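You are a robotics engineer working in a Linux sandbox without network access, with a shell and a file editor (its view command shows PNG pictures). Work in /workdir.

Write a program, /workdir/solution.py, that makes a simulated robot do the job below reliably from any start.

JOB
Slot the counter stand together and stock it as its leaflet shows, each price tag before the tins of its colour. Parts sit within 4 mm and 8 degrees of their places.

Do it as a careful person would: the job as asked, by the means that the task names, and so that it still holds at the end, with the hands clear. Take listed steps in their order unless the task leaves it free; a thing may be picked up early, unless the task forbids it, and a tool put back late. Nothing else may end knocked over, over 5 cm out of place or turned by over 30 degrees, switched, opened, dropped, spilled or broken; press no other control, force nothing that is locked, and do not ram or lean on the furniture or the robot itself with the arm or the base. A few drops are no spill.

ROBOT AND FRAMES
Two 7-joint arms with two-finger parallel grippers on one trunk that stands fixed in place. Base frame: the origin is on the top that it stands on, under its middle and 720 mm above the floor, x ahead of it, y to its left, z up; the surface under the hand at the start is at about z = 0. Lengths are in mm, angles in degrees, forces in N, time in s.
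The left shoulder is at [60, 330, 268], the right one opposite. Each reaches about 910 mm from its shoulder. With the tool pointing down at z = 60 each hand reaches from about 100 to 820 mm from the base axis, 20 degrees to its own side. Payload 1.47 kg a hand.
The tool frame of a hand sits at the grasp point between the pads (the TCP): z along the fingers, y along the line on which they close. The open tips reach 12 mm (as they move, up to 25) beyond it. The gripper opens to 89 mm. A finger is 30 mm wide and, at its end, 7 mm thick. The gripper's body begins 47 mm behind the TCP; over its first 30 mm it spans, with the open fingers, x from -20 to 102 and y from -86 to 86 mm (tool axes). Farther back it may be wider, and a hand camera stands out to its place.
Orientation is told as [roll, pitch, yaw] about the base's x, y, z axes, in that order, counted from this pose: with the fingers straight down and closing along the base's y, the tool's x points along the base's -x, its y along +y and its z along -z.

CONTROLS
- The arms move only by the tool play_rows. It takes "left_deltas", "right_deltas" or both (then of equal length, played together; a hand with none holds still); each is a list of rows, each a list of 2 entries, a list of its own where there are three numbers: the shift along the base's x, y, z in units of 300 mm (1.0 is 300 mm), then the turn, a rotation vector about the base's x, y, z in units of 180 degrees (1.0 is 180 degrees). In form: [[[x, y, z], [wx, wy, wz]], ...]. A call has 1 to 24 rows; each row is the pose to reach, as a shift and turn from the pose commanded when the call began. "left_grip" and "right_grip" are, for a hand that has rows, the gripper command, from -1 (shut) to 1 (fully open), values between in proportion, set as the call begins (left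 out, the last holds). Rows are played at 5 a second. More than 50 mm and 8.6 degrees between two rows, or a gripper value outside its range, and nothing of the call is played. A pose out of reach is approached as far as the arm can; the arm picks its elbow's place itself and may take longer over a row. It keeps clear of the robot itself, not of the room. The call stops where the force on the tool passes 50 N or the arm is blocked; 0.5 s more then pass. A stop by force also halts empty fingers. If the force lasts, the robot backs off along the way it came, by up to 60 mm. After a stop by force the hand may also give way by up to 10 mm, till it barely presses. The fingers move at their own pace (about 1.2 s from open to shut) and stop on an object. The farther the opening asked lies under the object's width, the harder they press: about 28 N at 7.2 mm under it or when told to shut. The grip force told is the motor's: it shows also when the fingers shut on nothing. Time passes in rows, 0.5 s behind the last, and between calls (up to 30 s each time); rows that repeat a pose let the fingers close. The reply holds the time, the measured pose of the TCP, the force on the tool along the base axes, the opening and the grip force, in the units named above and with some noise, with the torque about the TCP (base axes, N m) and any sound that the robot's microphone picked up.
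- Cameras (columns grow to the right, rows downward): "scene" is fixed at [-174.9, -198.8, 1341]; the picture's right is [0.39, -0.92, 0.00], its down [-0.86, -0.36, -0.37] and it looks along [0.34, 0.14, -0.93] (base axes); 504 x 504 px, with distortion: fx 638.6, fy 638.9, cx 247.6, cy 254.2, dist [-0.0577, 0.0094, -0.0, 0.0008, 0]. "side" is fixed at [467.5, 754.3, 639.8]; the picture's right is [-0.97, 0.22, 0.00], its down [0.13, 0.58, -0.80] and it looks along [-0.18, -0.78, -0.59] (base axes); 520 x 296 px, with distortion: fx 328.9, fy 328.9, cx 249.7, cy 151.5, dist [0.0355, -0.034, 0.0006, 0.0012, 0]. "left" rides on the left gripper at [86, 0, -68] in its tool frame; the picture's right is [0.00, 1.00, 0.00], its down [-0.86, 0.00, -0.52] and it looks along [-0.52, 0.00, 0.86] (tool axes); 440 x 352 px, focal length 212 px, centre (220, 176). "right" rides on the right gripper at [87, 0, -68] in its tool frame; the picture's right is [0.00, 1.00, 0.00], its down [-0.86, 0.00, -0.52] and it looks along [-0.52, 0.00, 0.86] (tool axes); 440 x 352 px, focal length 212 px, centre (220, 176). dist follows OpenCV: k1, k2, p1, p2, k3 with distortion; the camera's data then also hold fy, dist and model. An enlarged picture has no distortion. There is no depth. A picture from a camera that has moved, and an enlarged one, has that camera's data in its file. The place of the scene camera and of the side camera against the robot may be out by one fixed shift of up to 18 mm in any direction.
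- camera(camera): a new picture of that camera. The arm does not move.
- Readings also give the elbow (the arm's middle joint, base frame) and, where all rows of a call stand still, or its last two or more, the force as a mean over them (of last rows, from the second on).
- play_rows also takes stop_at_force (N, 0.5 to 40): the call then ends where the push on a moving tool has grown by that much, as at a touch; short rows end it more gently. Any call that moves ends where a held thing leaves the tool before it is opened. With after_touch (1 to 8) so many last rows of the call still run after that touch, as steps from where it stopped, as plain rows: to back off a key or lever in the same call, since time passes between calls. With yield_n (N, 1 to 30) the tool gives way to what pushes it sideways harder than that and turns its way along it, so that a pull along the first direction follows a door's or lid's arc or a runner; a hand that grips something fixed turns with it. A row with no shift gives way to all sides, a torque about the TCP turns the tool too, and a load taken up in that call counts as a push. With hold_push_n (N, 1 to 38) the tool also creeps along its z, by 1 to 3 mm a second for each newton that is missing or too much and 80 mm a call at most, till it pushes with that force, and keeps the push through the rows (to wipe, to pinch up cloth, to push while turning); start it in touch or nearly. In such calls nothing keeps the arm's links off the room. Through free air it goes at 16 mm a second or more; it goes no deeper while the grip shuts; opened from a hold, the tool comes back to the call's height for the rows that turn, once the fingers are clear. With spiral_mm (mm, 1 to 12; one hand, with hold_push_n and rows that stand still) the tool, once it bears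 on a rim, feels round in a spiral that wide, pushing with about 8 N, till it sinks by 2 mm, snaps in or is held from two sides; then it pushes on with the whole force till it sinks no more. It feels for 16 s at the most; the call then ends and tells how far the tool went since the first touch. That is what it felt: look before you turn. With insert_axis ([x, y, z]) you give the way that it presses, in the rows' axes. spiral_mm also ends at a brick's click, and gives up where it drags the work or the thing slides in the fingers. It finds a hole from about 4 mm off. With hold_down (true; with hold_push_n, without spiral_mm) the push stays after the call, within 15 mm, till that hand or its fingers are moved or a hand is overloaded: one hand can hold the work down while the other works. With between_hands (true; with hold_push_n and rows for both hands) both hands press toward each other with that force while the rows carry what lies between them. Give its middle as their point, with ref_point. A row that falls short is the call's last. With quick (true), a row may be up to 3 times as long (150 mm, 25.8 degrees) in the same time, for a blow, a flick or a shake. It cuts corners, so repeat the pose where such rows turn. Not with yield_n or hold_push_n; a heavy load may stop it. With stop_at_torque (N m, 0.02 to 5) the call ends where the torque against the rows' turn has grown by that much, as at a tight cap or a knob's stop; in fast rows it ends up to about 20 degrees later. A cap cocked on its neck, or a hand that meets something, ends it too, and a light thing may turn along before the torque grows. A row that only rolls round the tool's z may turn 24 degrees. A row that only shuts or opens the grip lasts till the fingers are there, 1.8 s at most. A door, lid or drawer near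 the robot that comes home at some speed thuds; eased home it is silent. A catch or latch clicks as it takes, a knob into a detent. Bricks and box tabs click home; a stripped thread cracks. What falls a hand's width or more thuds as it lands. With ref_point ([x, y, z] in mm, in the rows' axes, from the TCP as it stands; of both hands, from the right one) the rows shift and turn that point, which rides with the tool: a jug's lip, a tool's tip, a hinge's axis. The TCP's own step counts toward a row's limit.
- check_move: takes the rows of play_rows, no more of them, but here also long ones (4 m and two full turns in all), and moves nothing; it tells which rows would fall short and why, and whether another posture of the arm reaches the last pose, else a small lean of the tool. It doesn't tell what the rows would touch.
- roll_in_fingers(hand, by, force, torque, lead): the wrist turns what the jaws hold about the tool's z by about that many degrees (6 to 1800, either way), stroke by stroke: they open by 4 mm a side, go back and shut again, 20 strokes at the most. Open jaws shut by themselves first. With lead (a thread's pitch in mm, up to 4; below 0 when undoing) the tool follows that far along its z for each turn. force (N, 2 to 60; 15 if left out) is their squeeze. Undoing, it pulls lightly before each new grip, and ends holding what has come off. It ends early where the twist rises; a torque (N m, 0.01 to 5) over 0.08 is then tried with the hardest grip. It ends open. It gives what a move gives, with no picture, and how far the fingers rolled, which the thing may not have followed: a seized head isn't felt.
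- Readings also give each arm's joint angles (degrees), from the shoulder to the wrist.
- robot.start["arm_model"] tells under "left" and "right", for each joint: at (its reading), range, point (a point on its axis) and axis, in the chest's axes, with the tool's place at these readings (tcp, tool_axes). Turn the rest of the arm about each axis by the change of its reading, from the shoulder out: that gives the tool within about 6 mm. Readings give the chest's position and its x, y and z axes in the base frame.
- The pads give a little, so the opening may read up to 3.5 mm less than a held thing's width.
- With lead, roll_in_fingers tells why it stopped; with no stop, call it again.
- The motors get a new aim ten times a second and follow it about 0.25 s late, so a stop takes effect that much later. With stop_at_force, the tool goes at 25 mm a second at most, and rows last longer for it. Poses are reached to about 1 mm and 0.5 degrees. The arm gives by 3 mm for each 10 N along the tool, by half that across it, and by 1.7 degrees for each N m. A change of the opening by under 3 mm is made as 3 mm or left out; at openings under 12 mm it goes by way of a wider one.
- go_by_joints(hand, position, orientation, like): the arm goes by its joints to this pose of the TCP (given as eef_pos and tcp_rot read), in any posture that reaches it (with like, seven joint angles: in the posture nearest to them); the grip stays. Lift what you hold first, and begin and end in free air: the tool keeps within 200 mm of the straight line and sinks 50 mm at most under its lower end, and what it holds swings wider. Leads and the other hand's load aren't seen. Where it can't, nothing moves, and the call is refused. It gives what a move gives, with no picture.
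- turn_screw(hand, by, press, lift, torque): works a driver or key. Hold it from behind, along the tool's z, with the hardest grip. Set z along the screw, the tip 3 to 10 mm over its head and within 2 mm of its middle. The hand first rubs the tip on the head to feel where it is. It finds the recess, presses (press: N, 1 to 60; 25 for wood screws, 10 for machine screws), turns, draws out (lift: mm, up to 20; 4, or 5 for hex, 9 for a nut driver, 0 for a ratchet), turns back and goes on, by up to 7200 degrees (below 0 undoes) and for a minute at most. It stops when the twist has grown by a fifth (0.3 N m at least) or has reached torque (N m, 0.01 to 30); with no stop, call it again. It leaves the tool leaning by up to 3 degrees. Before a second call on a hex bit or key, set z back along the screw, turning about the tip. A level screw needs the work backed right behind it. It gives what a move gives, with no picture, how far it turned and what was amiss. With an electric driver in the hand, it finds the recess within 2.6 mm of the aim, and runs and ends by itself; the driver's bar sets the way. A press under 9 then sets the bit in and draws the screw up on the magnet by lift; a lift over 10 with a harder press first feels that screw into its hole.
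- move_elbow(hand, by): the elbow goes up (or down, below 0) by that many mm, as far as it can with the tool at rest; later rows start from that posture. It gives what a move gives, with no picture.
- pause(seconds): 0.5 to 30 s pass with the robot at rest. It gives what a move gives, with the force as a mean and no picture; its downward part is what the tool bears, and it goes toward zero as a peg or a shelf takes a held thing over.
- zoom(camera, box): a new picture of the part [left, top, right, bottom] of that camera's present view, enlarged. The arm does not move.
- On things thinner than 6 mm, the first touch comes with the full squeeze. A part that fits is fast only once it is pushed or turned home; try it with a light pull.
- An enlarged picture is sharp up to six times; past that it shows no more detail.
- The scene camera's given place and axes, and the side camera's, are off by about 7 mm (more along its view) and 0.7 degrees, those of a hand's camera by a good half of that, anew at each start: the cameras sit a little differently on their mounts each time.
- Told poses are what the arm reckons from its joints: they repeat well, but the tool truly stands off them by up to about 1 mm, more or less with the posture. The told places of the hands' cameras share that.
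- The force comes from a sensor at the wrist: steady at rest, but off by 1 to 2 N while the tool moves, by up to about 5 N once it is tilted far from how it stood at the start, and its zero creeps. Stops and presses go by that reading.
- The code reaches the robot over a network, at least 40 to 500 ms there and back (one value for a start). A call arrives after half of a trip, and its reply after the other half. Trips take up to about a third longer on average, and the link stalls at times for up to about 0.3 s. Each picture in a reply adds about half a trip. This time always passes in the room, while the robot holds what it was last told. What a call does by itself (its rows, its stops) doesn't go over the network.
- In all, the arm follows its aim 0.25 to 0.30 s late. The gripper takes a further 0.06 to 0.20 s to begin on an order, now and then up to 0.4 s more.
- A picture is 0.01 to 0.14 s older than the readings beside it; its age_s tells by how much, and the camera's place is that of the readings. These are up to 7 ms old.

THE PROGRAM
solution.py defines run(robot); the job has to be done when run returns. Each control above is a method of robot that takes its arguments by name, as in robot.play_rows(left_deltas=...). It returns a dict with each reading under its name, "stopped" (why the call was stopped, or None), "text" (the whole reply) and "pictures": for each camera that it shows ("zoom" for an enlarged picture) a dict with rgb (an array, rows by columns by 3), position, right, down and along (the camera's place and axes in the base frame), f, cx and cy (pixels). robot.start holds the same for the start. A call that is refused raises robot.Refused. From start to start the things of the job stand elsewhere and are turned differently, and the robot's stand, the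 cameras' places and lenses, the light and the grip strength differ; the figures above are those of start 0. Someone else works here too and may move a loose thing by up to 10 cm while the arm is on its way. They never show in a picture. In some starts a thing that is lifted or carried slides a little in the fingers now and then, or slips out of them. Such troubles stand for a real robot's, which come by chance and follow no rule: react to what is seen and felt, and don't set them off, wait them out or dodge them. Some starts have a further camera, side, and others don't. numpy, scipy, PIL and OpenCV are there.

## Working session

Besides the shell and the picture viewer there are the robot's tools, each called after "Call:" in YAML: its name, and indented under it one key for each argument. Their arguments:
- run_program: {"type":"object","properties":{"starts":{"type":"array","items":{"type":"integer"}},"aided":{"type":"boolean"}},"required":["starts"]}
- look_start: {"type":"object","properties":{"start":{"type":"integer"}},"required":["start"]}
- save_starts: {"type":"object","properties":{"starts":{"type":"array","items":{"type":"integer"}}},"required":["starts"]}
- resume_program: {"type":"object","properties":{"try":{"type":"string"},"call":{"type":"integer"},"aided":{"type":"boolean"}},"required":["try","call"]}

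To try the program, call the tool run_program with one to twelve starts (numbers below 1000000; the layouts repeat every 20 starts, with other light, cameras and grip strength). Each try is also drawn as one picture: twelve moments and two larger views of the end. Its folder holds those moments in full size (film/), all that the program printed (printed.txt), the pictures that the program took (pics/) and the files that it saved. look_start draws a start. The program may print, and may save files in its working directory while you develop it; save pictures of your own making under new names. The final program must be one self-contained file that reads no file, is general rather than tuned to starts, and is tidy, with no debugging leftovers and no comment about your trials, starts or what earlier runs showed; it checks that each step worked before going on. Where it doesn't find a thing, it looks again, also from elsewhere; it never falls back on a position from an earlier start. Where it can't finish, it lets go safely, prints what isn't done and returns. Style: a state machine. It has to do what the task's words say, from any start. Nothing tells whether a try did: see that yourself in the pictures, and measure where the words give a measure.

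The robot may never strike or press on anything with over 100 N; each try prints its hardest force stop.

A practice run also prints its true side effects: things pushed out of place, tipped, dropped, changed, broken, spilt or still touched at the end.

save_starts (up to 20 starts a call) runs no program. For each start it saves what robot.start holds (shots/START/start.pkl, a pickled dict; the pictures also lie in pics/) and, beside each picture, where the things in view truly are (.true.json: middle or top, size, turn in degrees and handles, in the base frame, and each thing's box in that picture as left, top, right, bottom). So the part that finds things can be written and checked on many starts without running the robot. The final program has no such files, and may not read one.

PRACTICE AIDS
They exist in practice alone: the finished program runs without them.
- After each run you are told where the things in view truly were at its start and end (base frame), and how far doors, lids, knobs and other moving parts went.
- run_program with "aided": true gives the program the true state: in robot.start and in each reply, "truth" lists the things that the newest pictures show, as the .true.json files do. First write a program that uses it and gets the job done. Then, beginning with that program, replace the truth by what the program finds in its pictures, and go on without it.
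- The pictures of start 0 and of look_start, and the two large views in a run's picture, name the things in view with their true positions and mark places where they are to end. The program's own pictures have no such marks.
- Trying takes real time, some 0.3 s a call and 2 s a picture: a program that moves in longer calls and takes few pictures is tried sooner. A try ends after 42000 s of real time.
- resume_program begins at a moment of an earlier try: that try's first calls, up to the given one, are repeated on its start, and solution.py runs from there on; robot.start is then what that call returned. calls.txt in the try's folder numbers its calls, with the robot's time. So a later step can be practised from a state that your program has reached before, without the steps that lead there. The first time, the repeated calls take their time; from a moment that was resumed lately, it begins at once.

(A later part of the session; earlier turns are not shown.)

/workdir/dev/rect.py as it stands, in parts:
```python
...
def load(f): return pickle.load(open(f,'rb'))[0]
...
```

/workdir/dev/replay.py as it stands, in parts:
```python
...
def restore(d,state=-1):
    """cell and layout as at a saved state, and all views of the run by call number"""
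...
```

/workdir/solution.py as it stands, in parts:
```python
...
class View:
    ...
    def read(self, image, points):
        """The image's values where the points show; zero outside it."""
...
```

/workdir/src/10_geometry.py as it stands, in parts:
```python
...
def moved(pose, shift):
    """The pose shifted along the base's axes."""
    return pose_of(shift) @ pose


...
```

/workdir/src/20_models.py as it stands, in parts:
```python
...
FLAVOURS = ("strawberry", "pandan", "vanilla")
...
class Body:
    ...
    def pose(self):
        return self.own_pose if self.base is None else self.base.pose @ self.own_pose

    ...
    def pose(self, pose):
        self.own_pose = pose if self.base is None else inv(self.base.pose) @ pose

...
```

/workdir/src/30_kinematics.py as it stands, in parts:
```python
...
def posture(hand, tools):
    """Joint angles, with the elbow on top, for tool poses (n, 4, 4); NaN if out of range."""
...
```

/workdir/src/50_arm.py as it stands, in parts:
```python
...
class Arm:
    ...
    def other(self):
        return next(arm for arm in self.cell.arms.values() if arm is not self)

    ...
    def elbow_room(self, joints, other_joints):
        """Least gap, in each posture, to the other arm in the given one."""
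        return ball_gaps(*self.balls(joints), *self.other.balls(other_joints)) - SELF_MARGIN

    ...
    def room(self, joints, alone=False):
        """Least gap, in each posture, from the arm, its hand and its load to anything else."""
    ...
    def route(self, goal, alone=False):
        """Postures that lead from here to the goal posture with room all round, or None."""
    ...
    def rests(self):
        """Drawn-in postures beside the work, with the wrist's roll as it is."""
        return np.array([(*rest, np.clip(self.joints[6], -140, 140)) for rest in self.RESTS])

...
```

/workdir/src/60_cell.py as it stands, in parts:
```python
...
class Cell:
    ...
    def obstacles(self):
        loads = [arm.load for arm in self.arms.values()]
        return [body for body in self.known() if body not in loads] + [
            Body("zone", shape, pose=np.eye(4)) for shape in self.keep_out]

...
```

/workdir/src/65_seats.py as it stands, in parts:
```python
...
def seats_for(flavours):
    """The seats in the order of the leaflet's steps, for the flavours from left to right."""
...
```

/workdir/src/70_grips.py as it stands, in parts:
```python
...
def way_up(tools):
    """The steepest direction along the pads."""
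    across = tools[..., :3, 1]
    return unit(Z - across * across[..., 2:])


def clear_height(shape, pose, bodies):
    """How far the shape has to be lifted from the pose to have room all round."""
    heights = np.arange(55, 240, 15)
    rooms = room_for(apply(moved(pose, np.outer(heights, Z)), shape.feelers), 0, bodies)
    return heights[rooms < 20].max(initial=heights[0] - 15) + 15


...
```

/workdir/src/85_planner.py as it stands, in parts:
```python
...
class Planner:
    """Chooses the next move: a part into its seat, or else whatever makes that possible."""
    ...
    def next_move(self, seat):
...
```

View /workdir/runs/012_start0/film.png

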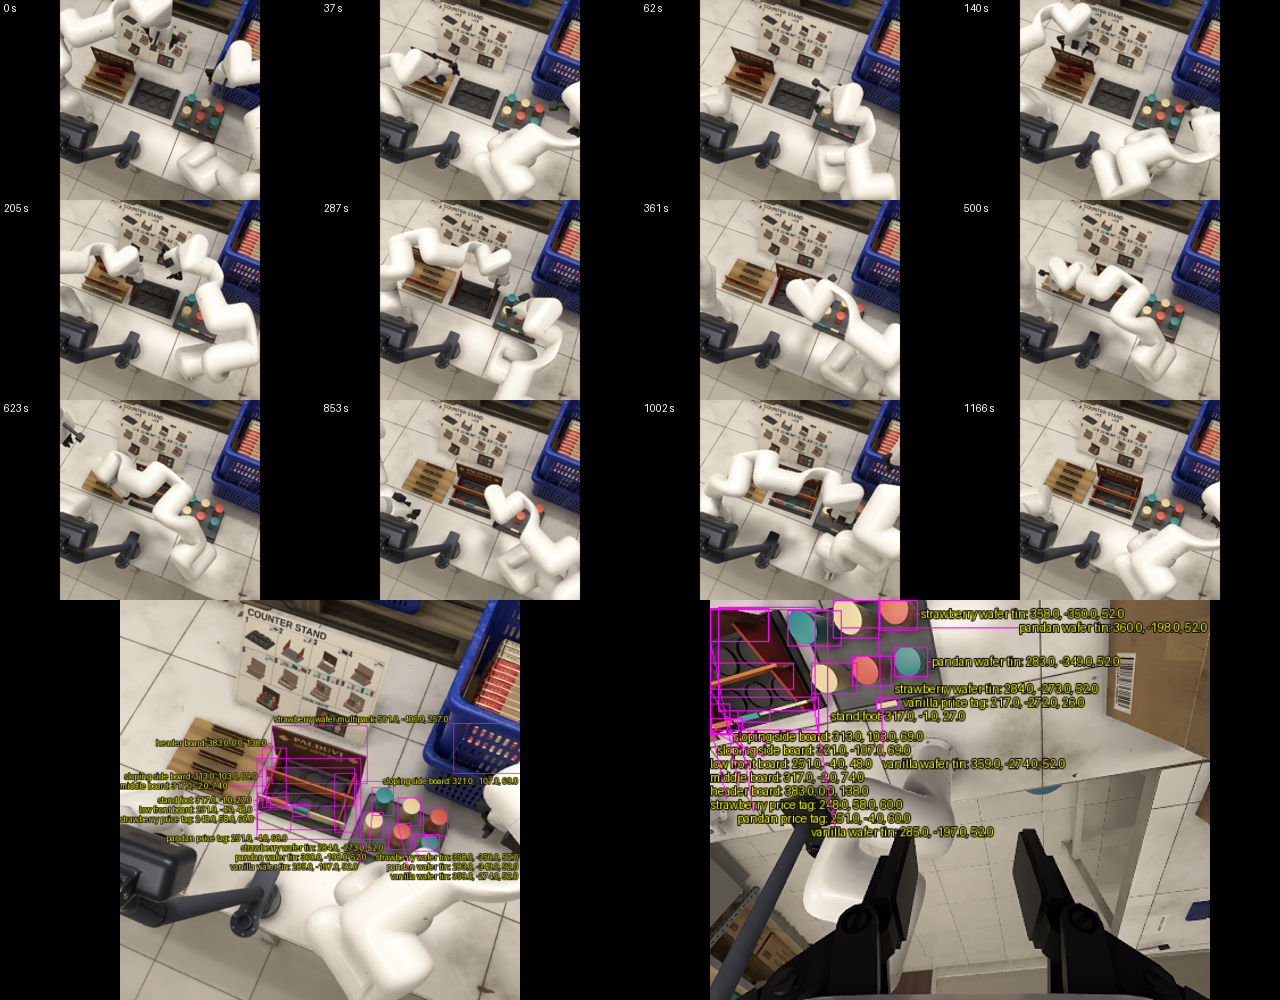

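```bash
cd /workdir && L=runs/012_start0/log.txt; sed -n '/^== 157 /,/^== 166 /p' $L | tr -s ' '| cut -c1-190 | head -30; cat > dev/t9.py <<'E'
exec(open('/workdir/dev/replay.py').read())
S=pickle.load(open('runs/012_start0/states.pkl','rb')); i=[k for k,s in enumerate(S) if s[0]=='reach' and k>156][1]
cell,lay,V=restore('runs/012_start0',i); pl=Planner(cell,lay); m=pl.next_move(seats_for(FLAVOURS)[7]); a=m.arm
print(m.part.name,a.hand,m.cost); tool=m.part.pose@m.grip
h=clear_height(m.part.shape,m.part.pose,[b for b in cell.obstacles() if b is not m.part]); J=posture(a.hand,moved(tool,np.outer((h,h+50,h+110,h+180,h+260),way_up(tool)))); print(h,J.round(),a.room(J[~np.isnan(J[:,0])],True),a.gap)
print([a.elbow_room(J[~np.isnan(J[:,0])],r).round() for r in a.other.rests()]); print(a.joints,a.other.joints)
t=time.time(); w=a.route(J[0],True); print(w,time.time()-t); print(a.route(J[0]))
E
python3 dev/t9.py
```

```text
== 157 choose t 741.70 
# 476 go_b r t 746.90 [286.8 -55.4 287.6] [ 8.5 -12.8 -132.9] F [0. 0. 0.1] gap 16.10 [ 51 -12 4 118 -6 88 7] 
# 477 go_b r t 748.30 [ 257.1 -152.3 408.2] [ -0.2 0.1 -171.3] F [ 0.1 -0.1 0.1] gap 16.10 [ 41 -38 0 120 0 98 33] 
# 478 go_b r t 750.10 [ 221.8 -322.2 177.4] [ 5.5 -10.4 80.6] F [0.1 0. 0.6] gap 16.10 [-12 -65 0 170 10 82 85] 
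# 480 go_b r t 753.80 [ 218.3 -277.9 140.5] [ 6.9 -6.7 169.2] F [ 0. -0.2 0.3] gap 16.10 [ 19 -55 2 171 -1 73 31] 
# 481 go_b r t 755.60 [ 201.1 -217.4 110. ] [ 6.8 -16.2 -99.3] F [-0.2 -0.3 0.1] gap 16.10 [ 55 -45 -1 173 -15 64 -19] 
 study_tag vanilla tag 0.58 [-8.7 -4. 12.6 -8.2 0.2 -2.2] [72 78 90]
 study_tag vanilla tag 0.49 [-7.6 5.1 -4.5 -9.5 -2.4 2.8] [ 58 72 103]
 confirm vanilla tag 0.56 [-0.1 0.1 0.1 0. -0. 0.1] [74 74 96]
MOVE vanilla tag right cost 54 [ 217.1 -265.5 19.4 -1.1 10.6 88.5] -> [ 235. -495. 13.5 0. 0. 88.5] grip [ 0. 5.7 25.1 0. 15. -90. ]
== 158 reach t 755.60 vanilla tag
# 483 play r t 760.90 [ 201.7 -218.7 110.3] [ 6.7 -16.2 -99.4] F [-0.3 -0.1 0.2] gap 50.00 [ 54 -45 -1 173 -15 64 -20] 
# 484 go_b r t 762.00 [ 201.5 -218.5 159.6] [ 6.7 -16.2 -99.3] F [-0.3 0.1 0. ] gap 50.00 [ 55 -51 0 167 -14 76 -22] 
# 485 go_b r t 765.20 [ 211. -250.3 97.5] [-10.7 13.7 -4.1] F [-0.1 0.1 0.5] gap 50.00 [ 30 -36 -1 170 -2 64 -146] 
 confirm vanilla tag 0.62 [-8.1 -1.7 -1.6 2. -1. -4.4] [78 92 32]
== 159 choose t 765.20 
# 487 go_b r t 769.20 [ 211.5 -250. 147.8] [-10.9 13.4 -4.1] F [ 0.2 -0.1 0.1] gap 50.00 [ 31 -43 -1 164 -2 76 -146] 
# 488 go_b r t 772.20 [ 219.3 -296.5 172.5] [ -9.3 -6.5 -141.9] F [ 0.2 -0.2 0.3] gap 50.00 [ 6 -57 0 167 4 81 -33] 
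# 489 go_b r t 775.20 [ 216.2 -337.4 193.2] [ 2.6 -10.3 79.3] F [ 0.1 -0.2 0.4] gap 50.00 [-18 -70 0 169 10 86 81] 
# 491 go_b r t 779.00 [ 206.8 -285.6 148.2] [ 13. -1.7 148.7] F [0. 0. 0.5] gap 50.00 [ 26 -57 0 171 -6 78 58] 
# 492 go_b r t 780.60 [ 185.1 -218.7 115.3] [ 26.1 -7. -137.8] F [-0.3 0. 0.2] gap 50.00 [ 69 -44 0 172 -22 71 36] 
 study_tag vanilla tag 0.62 [ 1.1 1.7 5.8 -0.9 -2.6 4.6] [ 87 71 106]
 study_tag vanilla tag 0.53 [ 1.4 -1.8 -6.5 -0.8 -3.6 -4.4] [ 56 73 153]
 confirm vanilla tag 0.64 [-0. 0. -0.1 -0.1 -0.1 -0.1] [ 89 72 106]
MOVE vanilla tag left cost 56 [ 217.2 -271.5 24.4 -0.1 5.8 88.7] -> [130. -90. 13.5 0. 0. 88.7] grip [-0. -4. 16.1 0. 0. 90. ]
== 160 reach t 780.60 vanilla tag
# 494 play l t 786.20 [ 37.8 157.9 374.4] [-10.4 -26. -9.9] F [-0.3 0.1 0.2] gap 50.00 [138 -62 1 140 -27 108 -61] 
!! SETBACK the left arm has no free way
== 161 recover t 786.20 vanilla tag
# 495 play l t 788.10 [ 37.8 157.9 374.4] [-10.4 -26. -9.9] F [-0.5 -0.2 0.3] gap 56.00 [138 -62 1 140 -27 108 -61] 
vanilla tag left 56.87124978719376
55 [[74. 32.  0. 97.  2. 46. 72.]
 [74. 27.  0. 95.  2. 52. 72.]
 [74. 23.  0. 92.  2. 60. 72.]
 [74. 20.  0. 85.  2. 70. 72.]
 [73. 19.  0. 73.  2. 82. 72.]] [22.83 32.86 40.   40.   40.  ] 12.9
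[array([-1., -2.,  4., 23., 52.]), array([38., 34., 12.,  0., -1.]), array([26., 25., 30., 51., 75.]), array([-1., -2.,  4., 23., 51.]), array([-14., -16.,  -7.,   6.,  28.]), array([ 2.,  1.,  4.,  8., 23.]), array([31., 34., 27., 26., 26.])]
[137.9 -61.6   1.4 140.1 -26.9 107.8 -60.8] [ 69.1 -43.6  -0.5 172.4 -21.8  70.9  35.8]
[[137.9  -61.6    1.4  140.1  -26.9  107.8  -60.8 ]
 [ 42.   -38.     0.   120.     0.    98.   -60.8 ]
 [ 74.33  28.37   0.    93.91   2.04  52.2   71.86]
 [ 74.37  32.28   0.    96.51   2.24  45.69  71.58]] 0.464447021484375
None
```

```bash
cd /workdir && wc -l src/*.py && cat src/10_geometry.py src/20_models.py src/30_kinematics.py
```

```text
  219 src/10_geometry.py
  172 src/20_models.py
  122 src/30_kinematics.py
  317 src/40_vision.py
  265 src/50_arm.py
  110 src/60_cell.py
   37 src/65_seats.py
  121 src/70_grips.py
  293 src/80_layout.py
   94 src/85_planner.py
  259 src/90_job.py
 2009 total
"""Slot the counter stand together and stock it as its leaflet shows.

The program keeps a 3-D model of the table top, which it fits to the edges and
colours in its pictures, and plans every grip and arm move against that model.
A state machine (class Job, at the end) takes the parts in the leaflet's order.
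Lengths are in mm, angles in degrees, forces in N; poses are 4 x 4 matrices.
"""
import itertools
from contextlib import suppress
from dataclasses import dataclass
from enum import Enum
from functools import cached_property, lru_cache

import cv2
import numpy as np
from scipy.optimize import least_squares
from scipy.spatial import ConvexHull
from scipy.spatial.transform import Rotation

# ---------------------------------------------------------------- geometry

X, Y, Z = np.eye(3)


def pose_of(shift=(0, 0, 0), turn=(0, 0, 0)):
    """Pose(s) from shift(s) and rotation vector(s)."""
    shift, turn = np.broadcast_arrays(np.asarray(shift, float), np.asarray(turn, float))
    pose = np.zeros(shift.shape[:-1] + (4, 4))
    axes = Rotation.from_rotvec(turn.reshape(-1, 3).copy(), degrees=True).as_matrix()
    pose[..., :3, :3] = axes.reshape(shift.shape[:-1] + (3, 3))
    pose[..., :3, 3] = shift
    pose[..., 3, 3] = 1
    return pose


def frame(origin, y_axis, z_axis):
    """Pose with the given z axis, and its y axis as near as can be to the given one."""
    z_axis = unit(z_axis)
    x_axis = unit(np.cross(y_axis, z_axis))
    pose = np.eye(4)
    pose[:3] = np.column_stack([x_axis, np.cross(z_axis, x_axis), z_axis, origin])
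    return pose


def turn_of(pose):
    return Rotation.from_matrix(pose[..., :3, :3]).as_rotvec(degrees=True)


def heading(pose):
    return np.degrees(np.arctan2(pose[1, 0], pose[0, 0]))


def moved(pose, shift):
    """The pose shifted along the base's axes."""
    return pose_of(shift) @ pose


def apart(first, second):
    """Distance and angle between two poses."""
    step = inv(first) @ second
    return norm(step[..., :3, 3]), norm(turn_of(step))


def apply(pose, points):
    """Points carried by one pose, or by each of many."""
    return np.asarray(points) @ np.swapaxes(pose[..., :3, :3], -1, -2) + (
        pose[:3, 3] if pose.ndim == 2 else pose[..., None, :3, 3])


def inv(pose):
    return np.linalg.inv(pose)


def norm(vectors):
    return np.linalg.norm(vectors, axis=-1)


def unit(vectors):
    return np.asarray(vectors) / np.maximum(norm(vectors), 1e-9)[..., None]


def angle(first, second):
    return np.degrees(np.arccos(np.clip(np.sum(unit(first) * unit(second), -1), -1, 1)))


def grid(*values):
    """All combinations of the values, one to a row."""
    return np.stack(np.meshgrid(*values, indexing="ij"), -1).reshape(-1, len(values)).astype(float)


def span(reach, step):
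    """Values from -reach to reach, with 0 among them."""
    count = int(np.ceil(reach / step))
    return np.linspace(-reach, reach, 2 * count + 1)


class Solid:
    """A convex piece of a shape, given by its corners."""

    def __init__(self, corners):
        self.corners = np.asarray(corners, float)
        self.planes = np.unique(ConvexHull(self.corners).equations.round(5) + 0.0, axis=0)

    def heights(self, points):
        return points @ self.planes[:, :3].T + self.planes[:, 3]

    def distance(self, points):
        over = self.heights(points)
        return norm(np.maximum(over, 0)) + np.minimum(over.max(-1), 0)

    def lines(self):
        on = np.abs(self.heights(self.corners)) < 0.02
        return [self.corners[[i, j]] for i, j in itertools.combinations(range(len(on)), 2)
                if (on[i] & on[j]).sum() >= 2]

    def hides(self, eye, points, grown):
        """Whether the solid, grown by so much, lies between the eye and each point."""
        start, end = self.heights(eye) - grown, self.heights(points) - grown
        with np.errstate(divide="ignore", invalid="ignore"):
            crossing = start / (start - end)
        enter = np.where(start > 0, crossing, 0).max(-1)
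        leave = np.where(end > 0, crossing, 1).min(-1)
        return (enter < leave) & ~((start > 0) & (end > 0)).any(-1)

    def skin(self, step):
        """Points spread over the faces."""
        points = []
        for plane, height in zip(self.planes, self.heights(self.corners).T):
            ring = self.corners[np.abs(height) < 0.02]
            side = ring[1:][np.argmin(norm(ring[1:] - ring[0]))] - ring[0]
            face = frame(ring[0], side, plane[:3])
            flat = apply(inv(face), ring)
            low, size = flat.min(0), np.ptp(flat, axis=0)
            counts = np.maximum(np.round(size / step), 1)
            spots = apply(face, low + size * (grid(*map(np.arange, counts)) + 0.5) / counts)
            points.append(spots[self.heights(spots).max(-1) < 0.05])
        return np.vstack(points)


class Drum(Solid):
    """An upright cylinder."""

    def __init__(self, radius, low, high, x=0, y=0):
        super().__init__(np.vstack([circle(x, y, z, radius, 20)[:-1] for z in (low, high)]))
        self.middle, self.half = np.array([x, y, (low + high) / 2]), [radius, (high - low) / 2]

    def distance(self, points):
        points = points - self.middle
        over = np.stack([norm(points[..., :2]), np.abs(points[..., 2])], -1) - self.half
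        return norm(np.maximum(over, 0)) + np.minimum(over.max(-1), 0)


def box(xs, ys, zs):
    return Solid(grid(xs, ys, zs))


def slab(outline, ys):
    """A convex outline in x and z, drawn out along y."""
    return Solid([(x, y, z) for x, z in outline for y in ys])


def circle(x, y, z, radius, count=36):
    turns = np.linspace(0, 2 * np.pi, count + 1)
    return np.column_stack([x + radius * np.cos(turns), y + radius * np.sin(turns), turns * 0 + z])


def dotted(lines, step):
    """Points along polylines, and the lines' directions there."""
    points, ways = [np.zeros((0, 3))], [np.zeros((0, 3))]
    for line in lines:
        line = np.asarray(line, float)
        for start, end in zip(line[:-1], line[1:]):
            count = int(norm(end - start) / step + 0.6)
            points.append(start + np.outer((np.arange(count) + 0.5) / max(count, 1), end - start))
            ways.append(np.tile(unit(end - start), (count, 1)))
    return np.vstack(points), np.vstack(ways)


class Shape:
    """Solids (for sight lines and clearance) and the edges that show in a picture."""

    def __init__(self, solids, lines=(), step=4.0):
        self.solids, self.step = solids, step
        self.dots, self.ways = dotted(lines, step)
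        self.corners = np.vstack([solid.corners for solid in solids])
        self.low, self.high = self.corners.min(0), self.corners.max(0)

    def edges(self, eye):
        return self.dots, self.ways

    @cached_property
    def skin(self):
        return np.vstack([solid.skin(2.5 * self.step) for solid in self.solids])

    @cached_property
    def feelers(self):
        """Points that stand for the shape when its clearance is reckoned."""
        lines = [line for solid in self.solids for line in solid.lines()]
        return np.vstack([self.corners, dotted(lines, 2 * self.step)[0], self.skin])

    def distance(self, points, within):
        """Distance of each point from the shape; only a lower bound beyond `within`."""
        distance = np.maximum(self.low - points, points - self.high).max(-1)
        near = distance < within
        if near.any():
            distance[near] = np.min([solid.distance(points[near]) for solid in self.solids], 0)
        return distance

    def hides(self, eye, points, grown):
        hidden = np.zeros(len(points), bool)
        rays = unit(points - eye)
        miss = norm(np.cross((self.low + self.high) / 2 - eye, rays))
        near = miss < norm(self.high - self.low) / 2 + grown + 1
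        if near.any():
            hidden[near] = np.any([solid.hides(eye, points[near], grown)
                                   for solid in self.solids], 0)
        return hidden


# --------------------------------------------------------- shapes of things
# Loose parts have their origin in their middle, the other things under it.
# x runs along a thing, y from its front to its back, z upward.

FLAVOURS = ("strawberry", "pandan", "vanilla")
PLATE_TOP, STEP_TOP, GROOVE_TOP, RING_HEIGHT = 10.0, 45.0, 24.0, 8.0
GROOVE_X, RING_X, RING_Y = 105.0, 62.0, 33.0
TIN_RADIUS, TIN_HEIGHT = 22.5, 95.0
TAG_HALF, TAG_BRIDGE = np.array([22.0, 5.0, 13.5]), 5.0
RACK_TOP, RACK_PITCH, TRAY_TOP, RAIL_Y, RAIL_TOP = 8.0, 44.0, 4.0, -75.0, 34.0
SLOT_HALF, MOUTH_HALF, MOUTH_DEPTH = 2.9, 4.9, 3.5
SIDE_SLOTS = {"front": (-66, -23.5), "middle": (0, 1), "header": (66, 29)}  # x, z of the floor
SHEET = pose_of(2 * Z, 60 * X)
PLAN_VIEW, PLAN_SCALE = SHEET @ pose_of((100, 47, 0)), 0.392  # the leaflet's picture "from above"
CROSS_BOARDS = {"front": (40, 18), "middle": (47, 22), "header": (155, 38)}  # height, slot depth


def drawn_out(outline, half):
    """The edges of an outline in x and z that is drawn out along y."""
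    closed = outline + outline[:1]
    return ([[(x, y, z) for x, z in closed] for y in (-half, half)]
            + [[(x, -half, z), (x, half, z)] for x, z in outline])


def slot(x, floor, rim):
    """The outline of a slot with a chamfered mouth; rim(x) is the board's edge."""
    inward = MOUTH_DEPTH * np.sign(floor - rim(x))
    left, right = ([(x + side * MOUTH_HALF, rim(x + side * MOUTH_HALF)),
                    (x + side * SLOT_HALF, rim(x + side * SLOT_HALF) + inward),
                    (x + side * SLOT_HALF, floor)] for side in (-1, 1))
    return left + right[::-1]


def side_rim(x):
    return 23 + 0.425 * x


def side_board():
    outline = [(80, side_rim(80)), (80, -57), (-80, -57), (-80, side_rim(-80))]
    slots = [point for x, floor in SIDE_SLOTS.values() for point in slot(x, floor, side_rim)]
    return Shape([slab(outline, (-2.5, 2.5))], drawn_out(outline + slots, 2.5), step=3)


def cross_board(height, depth):
    half = height / 2
    outline = [(125, -half), (125, half), (-125, half), (-125, -half)]
    slots = [point for x in (-GROOVE_X, GROOVE_X) for point in slot(x, depth - half, lambda _: -half)]
    return Shape([slab(outline, (-2.5, 2.5))], drawn_out(outline + slots, 2.5), step=3)


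def tag_shape():
    length, width, height = TAG_HALF
    outline = [(width, height), (-width, height)] + slot(0, height - TAG_BRIDGE, lambda _: -height)
    lines = [np.array(line)[:, [1, 0, 2]] for line in drawn_out(outline, length)]
    solids = [box((-length, length), (-width, width), (height - TAG_BRIDGE, height))]
    solids += [box((-length, length), (side * SLOT_HALF, side * width), (-height, height))
               for side in (-1, 1)]
    return Shape(solids, lines, step=1.6)


class TinShape(Shape):
    def __init__(self):
        half = TIN_HEIGHT / 2
        super().__init__([Drum(TIN_RADIUS, -half, half)],
                         [circle(0, 0, z, TIN_RADIUS, 48) for z in (-half, half)], step=3)

    def edges(self, eye):
        """Its rims, and the two lines where its wall turns away from the eye."""
        spread = np.arccos(min(TIN_RADIUS / max(norm(eye[:2]), 1e-6), 1))
        turns = np.arctan2(eye[1], eye[0]) + np.array([-spread, spread] if spread > 0.3 else [])
        dots, ways = dotted([[(TIN_RADIUS * np.cos(turn), TIN_RADIUS * np.sin(turn), z)
                              for z in (self.low[2], self.high[2])] for turn in turns], 4)
        return np.vstack([self.dots, dots]), np.vstack([self.ways, ways])


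def foot_shape():
    blocks = [box((-124.6, 124.6), (-87.6, 87.6), (0.4, PLATE_TOP - 0.4)),
              box((-91, 91), (7, 60), (PLATE_TOP, STEP_TOP))]
    for x in (-GROOVE_X, GROOVE_X):
        for side in (-1, 1):
            blocks += [box((x + side * 4.9, x + side * 6.9), (-80.8, 80.8), (PLATE_TOP, GROOVE_TOP)),
                       box((x - 6.9, x + 6.9), (side * 82.8, side * 85.8), (PLATE_TOP, GROOVE_TOP))]
    lines = [line for block in blocks for line in block.lines()]
    rings = []
    for x in (-RING_X, 0, RING_X):
        for y, floor in ((-RING_Y, PLATE_TOP), (RING_Y, STEP_TOP)):
            rings.append(Drum(26.7, floor, floor + RING_HEIGHT, x, y))
            lines += [circle(x, y, floor + RING_HEIGHT, 26.7), circle(x, y, floor + RING_HEIGHT, 25.3),
                      circle(x, y, floor, 26.7)]
    return Shape(blocks + rings, lines)


def rack_shape():
    plate = box((-130, 130), (-105, 105), (0, RACK_TOP))
    holders = [box((-60, 60), (row * RACK_PITCH - 7, row * RACK_PITCH + 7), (RACK_TOP, 22))
               for row in range(-2, 3)]
    return Shape([plate] + holders, plate.lines(), step=5)


def tray_shape():
    rail = box((-114, 114), (RAIL_Y - 2.5, RAIL_Y + 2.5), (TRAY_TOP, RAIL_TOP))
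    solids, lines = [box((-119, 119), (-99, 99), (0, TRAY_TOP)), rail], rail.lines()
    for side in (-1, 1):
        solids += [box((side * 115, side * 120), (-100, 100), (2, 10)),
                   box((-120, 120), (side * 95, side * 100), (2, 10))]
        for z in (2, 9):
            lines += [[(side * 120, -85, z), (side * 120, 85, z)],
                      [(-105, side * 100, z), (105, side * 100, z)]]
    return Shape(solids, lines, step=5)


def leaflet_shape():
    """A sloping sheet with ruled panels, from the middle of its lower edge."""
    lines = [apply(SHEET, [(-210, y, 0), (210, y, 0)]) for y in (94, 182, 270, 304)]
    lines += [apply(SHEET, [(x, 94, 0), (x, 270, 0)]) for x in (-200, -100, 0, 100, 200)]
    lines += [apply(PLAN_VIEW, PLAN_SCALE * grid((-125, 125), (-88, 88), [0])[[0, 1, 3, 2, 0]])]
    corners = np.vstack([apply(SHEET, grid((-210, 210), (0, 304), [0])), grid((-210, 210), [193], [0])])
    return Shape([Solid(corners)], lines, step=6)


FOOT, RACK, TRAY = foot_shape(), rack_shape(), tray_shape()
SIDE, TAG, TIN = side_board(), tag_shape(), TinShape()
CROSS = {name: cross_board(*size) for name, size in CROSS_BOARDS.items()}
LEAFLET = leaflet_shape()
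# Two stacked crates, from under their corner that is nearest to the stand, with the lower one's edges.
CRATES = Shape([box((-8, 600), (-8, 400), (0, 500))],
               [[(80, 42, 0), (330, 42, 0)], [(52, 70, 0), (52, 300, 0)],
                [(30, 0, 236), (300, 0, 236)], [(0, 30, 236), (0, 300, 236)]], step=20)
CARTON = Shape([box((425, 800), (-380, 0), (0, 460))])  # it stands beside the crates, in their frame
POLE = Shape([box((-95, 72), (-26, 26), (0, 145)), Drum(48, 0, 60), box((-55, 5), (-22, 22), (145, 740))])
HEAD = Shape([box((-130, 90), (-90, 90), (740, 1000))])
# Where low things and tall things may stand, as long as they haven't been seen.
LOW_ZONE = Shape([box((90, 900), (-900, 900), (0, 170))])
TALL_ZONE = Shape([box((390, 900), (-900, 900), (0, 280)), box((380, 900), (-900, -120), (0, 490)),
                   box((40, 900), (-900, -600), (0, 450))])


class Body:
    """A thing in the model; once built into the stand, it goes with its `base`, the foot."""

    def __init__(self, name, shape, colour=None, pose=None):
        self.name, self.shape, self.colour = name, shape, colour
        self.base, self.own_pose = None, pose

    @property
    def pose(self):
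        return self.own_pose if self.base is None else self.base.pose @ self.own_pose

    @pose.setter
    def pose(self, pose):
        self.own_pose = pose if self.base is None else inv(self.base.pose) @ pose

    def rest_on(self, base):
        pose, self.base = self.pose, base
        self.pose = pose

    @property
    def place(self):
        return self.pose[:3, 3]

    @property
    def corners(self):
        return apply(self.pose, self.shape.corners)

    def distance(self, points, within=60):
        return self.shape.distance(apply(inv(self.pose), points), within)

    def hides(self, eye, points, grown):
        back = inv(self.pose)
        return self.shape.hides(apply(back, eye), apply(back, points), grown)


# -------------------------------------------------------------- kinematics

HANDS = ("left", "right")
SENSE = {"left": -1, "right": 1}
DOWN = np.diag([-1.0, 1, -1, 1])
UPPER_ARM, FOREARM, WRIST = (52.5, 0, 293), (-77.5, 0, 342.5), (-76, 0, 247)
JOINTS_LOW = np.array([-150, -100, -1, 35, -110, 18, -160])
JOINTS_HIGH = np.array([150, 100, 1, 174, 110, 150, 160])
FULL_GAP, SELF_MARGIN = 89.0, 10.0

# Balls (x, y, z, radius) that enclose the left arm's links; the right arm is its mirror image.
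LINK_BALLS = {
    0: [(0, 0, -262, 66), (0, 0, -205, 52), (0, 0, -155, 52), (0, 0, -105, 58), (0, -45, -65, 58),
        (0, 0, 0, 60)],
    1: [(0, -72, 0, 62), (0, -68, 60, 52), (0, -55, 110, 54), (0, 0, 115, 58), (0, 0, 165, 54)],
    2: [(0, 0, 210, 54), (25, 0, 250, 56), (52, 0, 293, 58)],
    3: [(0, 65, 0, 56), (-35, 65, 35, 54), (-70, 50, 70, 52), (-77, 0, 75, 54), (-77, 0, 120, 48),
        (-77, 0, 165, 48)],
    4: [(0, 0, -135, 48), (0, 0, -105, 48), (0, 55, -75, 36), (0, 70, -40, 38), (0, 58, 0, 46)],
    5: [(0, 10, 0, 46), (0, -20, 0, 46), (-40, 0, -10, 50), (-76, 0, -35, 48), (-76, 0, 5, 46),
        (-76, 0, 42, 46), (-76, 0, 82, 52)],
}


def shoulder(hand):
    return np.array([60, -330 * SENSE[hand], 268.0])


def link_poses(hand, joints):
    """Poses of the seven links for joint angles (..., 7); the last is the tool's."""
    joints = np.asarray(joints, float)
    origins = {0: shoulder(hand), 3: UPPER_ARM, 4: FOREARM, 6: WRIST}
    pose, poses = np.eye(4), []
    for index in range(7):
        axis = Y if index % 2 else SENSE[hand] * Z
        turn = joints[..., index, None] + (180 if index == 6 else 0)
        pose = pose @ pose_of(origins.get(index, (0, 0, 0)), turn * axis)
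        poses.append(pose)
    return poses


def arm_balls(hand, joints):
    poses = link_poses(hand, joints)
    middles = [apply(poses[link], np.array(balls)[:, :3] * [1, -SENSE[hand], 1])
               for link, balls in LINK_BALLS.items()]
    return np.concatenate(middles, -2), np.vstack(list(LINK_BALLS.values()))[:, 3]


def posture(hand, tools):
    """Joint angles, with the elbow on top, for tool poses (n, 4, 4); NaN if out of range."""
    along = tools[:, :3, 2]
    hub = tools[:, :3, 3] - WRIST[2] * along - shoulder(hand)
    upper, fore = norm(UPPER_ARM), norm(FOREARM)
    upper_crook, fore_crook = (np.arctan2(link[0], link[2]) for link in (UPPER_ARM, FOREARM))
    forward = unit(hub * [1, 1, 0])
    out = np.zeros_like(hub)
    for _ in range(25):
        out = unit(out + unit(forward - along * np.sum(forward * along, -1, keepdims=True)))
        wrist = hub + WRIST[0] * out
        reach = norm(wrist)
        swing = np.arctan2(wrist[:, 1], wrist[:, 0])
        rise = np.arccos(np.clip((upper**2 + reach**2 - fore**2) / (2 * upper * reach), -1, 1))
        fold = np.arccos(np.clip((reach**2 - upper**2 - fore**2) / (2 * upper * fore), -1, 1))
        lean = np.arccos(wrist[:, 2] / reach) - rise - upper_crook
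        bend = fold + upper_crook - fore_crook
        axes = Rotation.from_euler("ZY", np.column_stack([swing, lean + bend])).as_matrix()
        forward = axes[:, :, 2]
    hand_axes = np.swapaxes(axes, 1, 2) @ tools[:, :3, :3]
    twist = np.arctan2(hand_axes[:, 1, 2], hand_axes[:, 0, 2])
    nod = np.arccos(np.clip(hand_axes[:, 2, 2], -1, 1))
    roll = np.arctan2(-hand_axes[:, 2, 1], hand_axes[:, 2, 0])
    sense = SENSE[hand]
    joints = np.degrees(np.column_stack(
        [sense * swing, lean, 0 * lean, bend, sense * twist, nod, sense * roll]))
    good = ((joints >= JOINTS_LOW) & (joints <= JOINTS_HIGH)).all(-1)
    good &= norm(link_poses(hand, joints)[-1][:, :3, 3] - tools[:, :3, 3]) < 1
    joints[~good] = np.nan
    return joints


def tip_reach(gap):
    """How far the finger tips stand beyond the TCP at this opening."""
    return np.sqrt(54.7**2 - (gap / 2 - 9.5) ** 2) - 29.7


HOUSING = Shape([Solid(np.vstack([grid((-20, 31), (-46, 46), [-44]), grid((-23, 34), (-52, 52), [-58]),
                                  grid((-38, 38), (-46, 46), [-150])])),
                 box((-55, -28), (-18, 18), (-118, -78))], step=6)
CAMERA_CASE = Shape([slab([(72, -78), (95, -64), (108, -84), (85, -97)], (-15, 15)),
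                     slab([(34, -112), (34, -124), (84, -92), (79, -82)], (-6, 6))], step=6)


@lru_cache(maxsize=None)
def fingers(gap):
    tip, inner = tip_reach(gap), gap / 2
    knuckle_y = np.interp(gap, (0, 45, 89), (51, 70, 85))
    knuckle_z = np.interp(gap, (0, 22, 67, 89), (-33, -37, -53, -63))
    plate = [(-16, tip - 39), (-16, tip - 3), (-13, tip), (13, tip), (16, tip - 3), (16, tip - 39)]
    joint = [(inner + 2, tip - 39), (inner + 15, tip - 40), (inner + 16, tip - 50),
             (inner / 2 + 22, -48), (inner / 2 + 8, -48)]
    knuckle = [(inner + 14, tip - 42), (knuckle_y, knuckle_z), (knuckle_y, knuckle_z - 6),
               (48, knuckle_z - 26), (inner + 14, -48)]
    solids = []
    for side in (-1, 1):
        solids += [slab(plate, (side * inner, side * (inner + 6))),
                   box((-8.3, 8.3), (side * (inner + 6), side * (inner + 12.5)), (tip - 40, tip - 7.5)),
                   Solid([(x, side * y, z) for y, z in joint for x in (-16, 16)]),
                   Solid([(x, side * y, z) for y, z in knuckle for x in (-8, 8)])]
    return Shape(solids, step=2.5)


@lru_cache(maxsize=None)
def gripper_balls(gap):
    """Small balls that cover the gripper's surface."""
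    middles, radii = [], []
    for shape, cell, radius in ((fingers(gap), 4, 0.5), (HOUSING, 9, 3), (CAMERA_CASE, 9, 4)):
        _, kept = np.unique(np.floor(shape.feelers / cell), axis=0, return_index=True)
        middles.append(shape.feelers[kept])
        radii.append(np.full(len(kept), radius))
    return np.vstack(middles), np.concatenate(radii)
```

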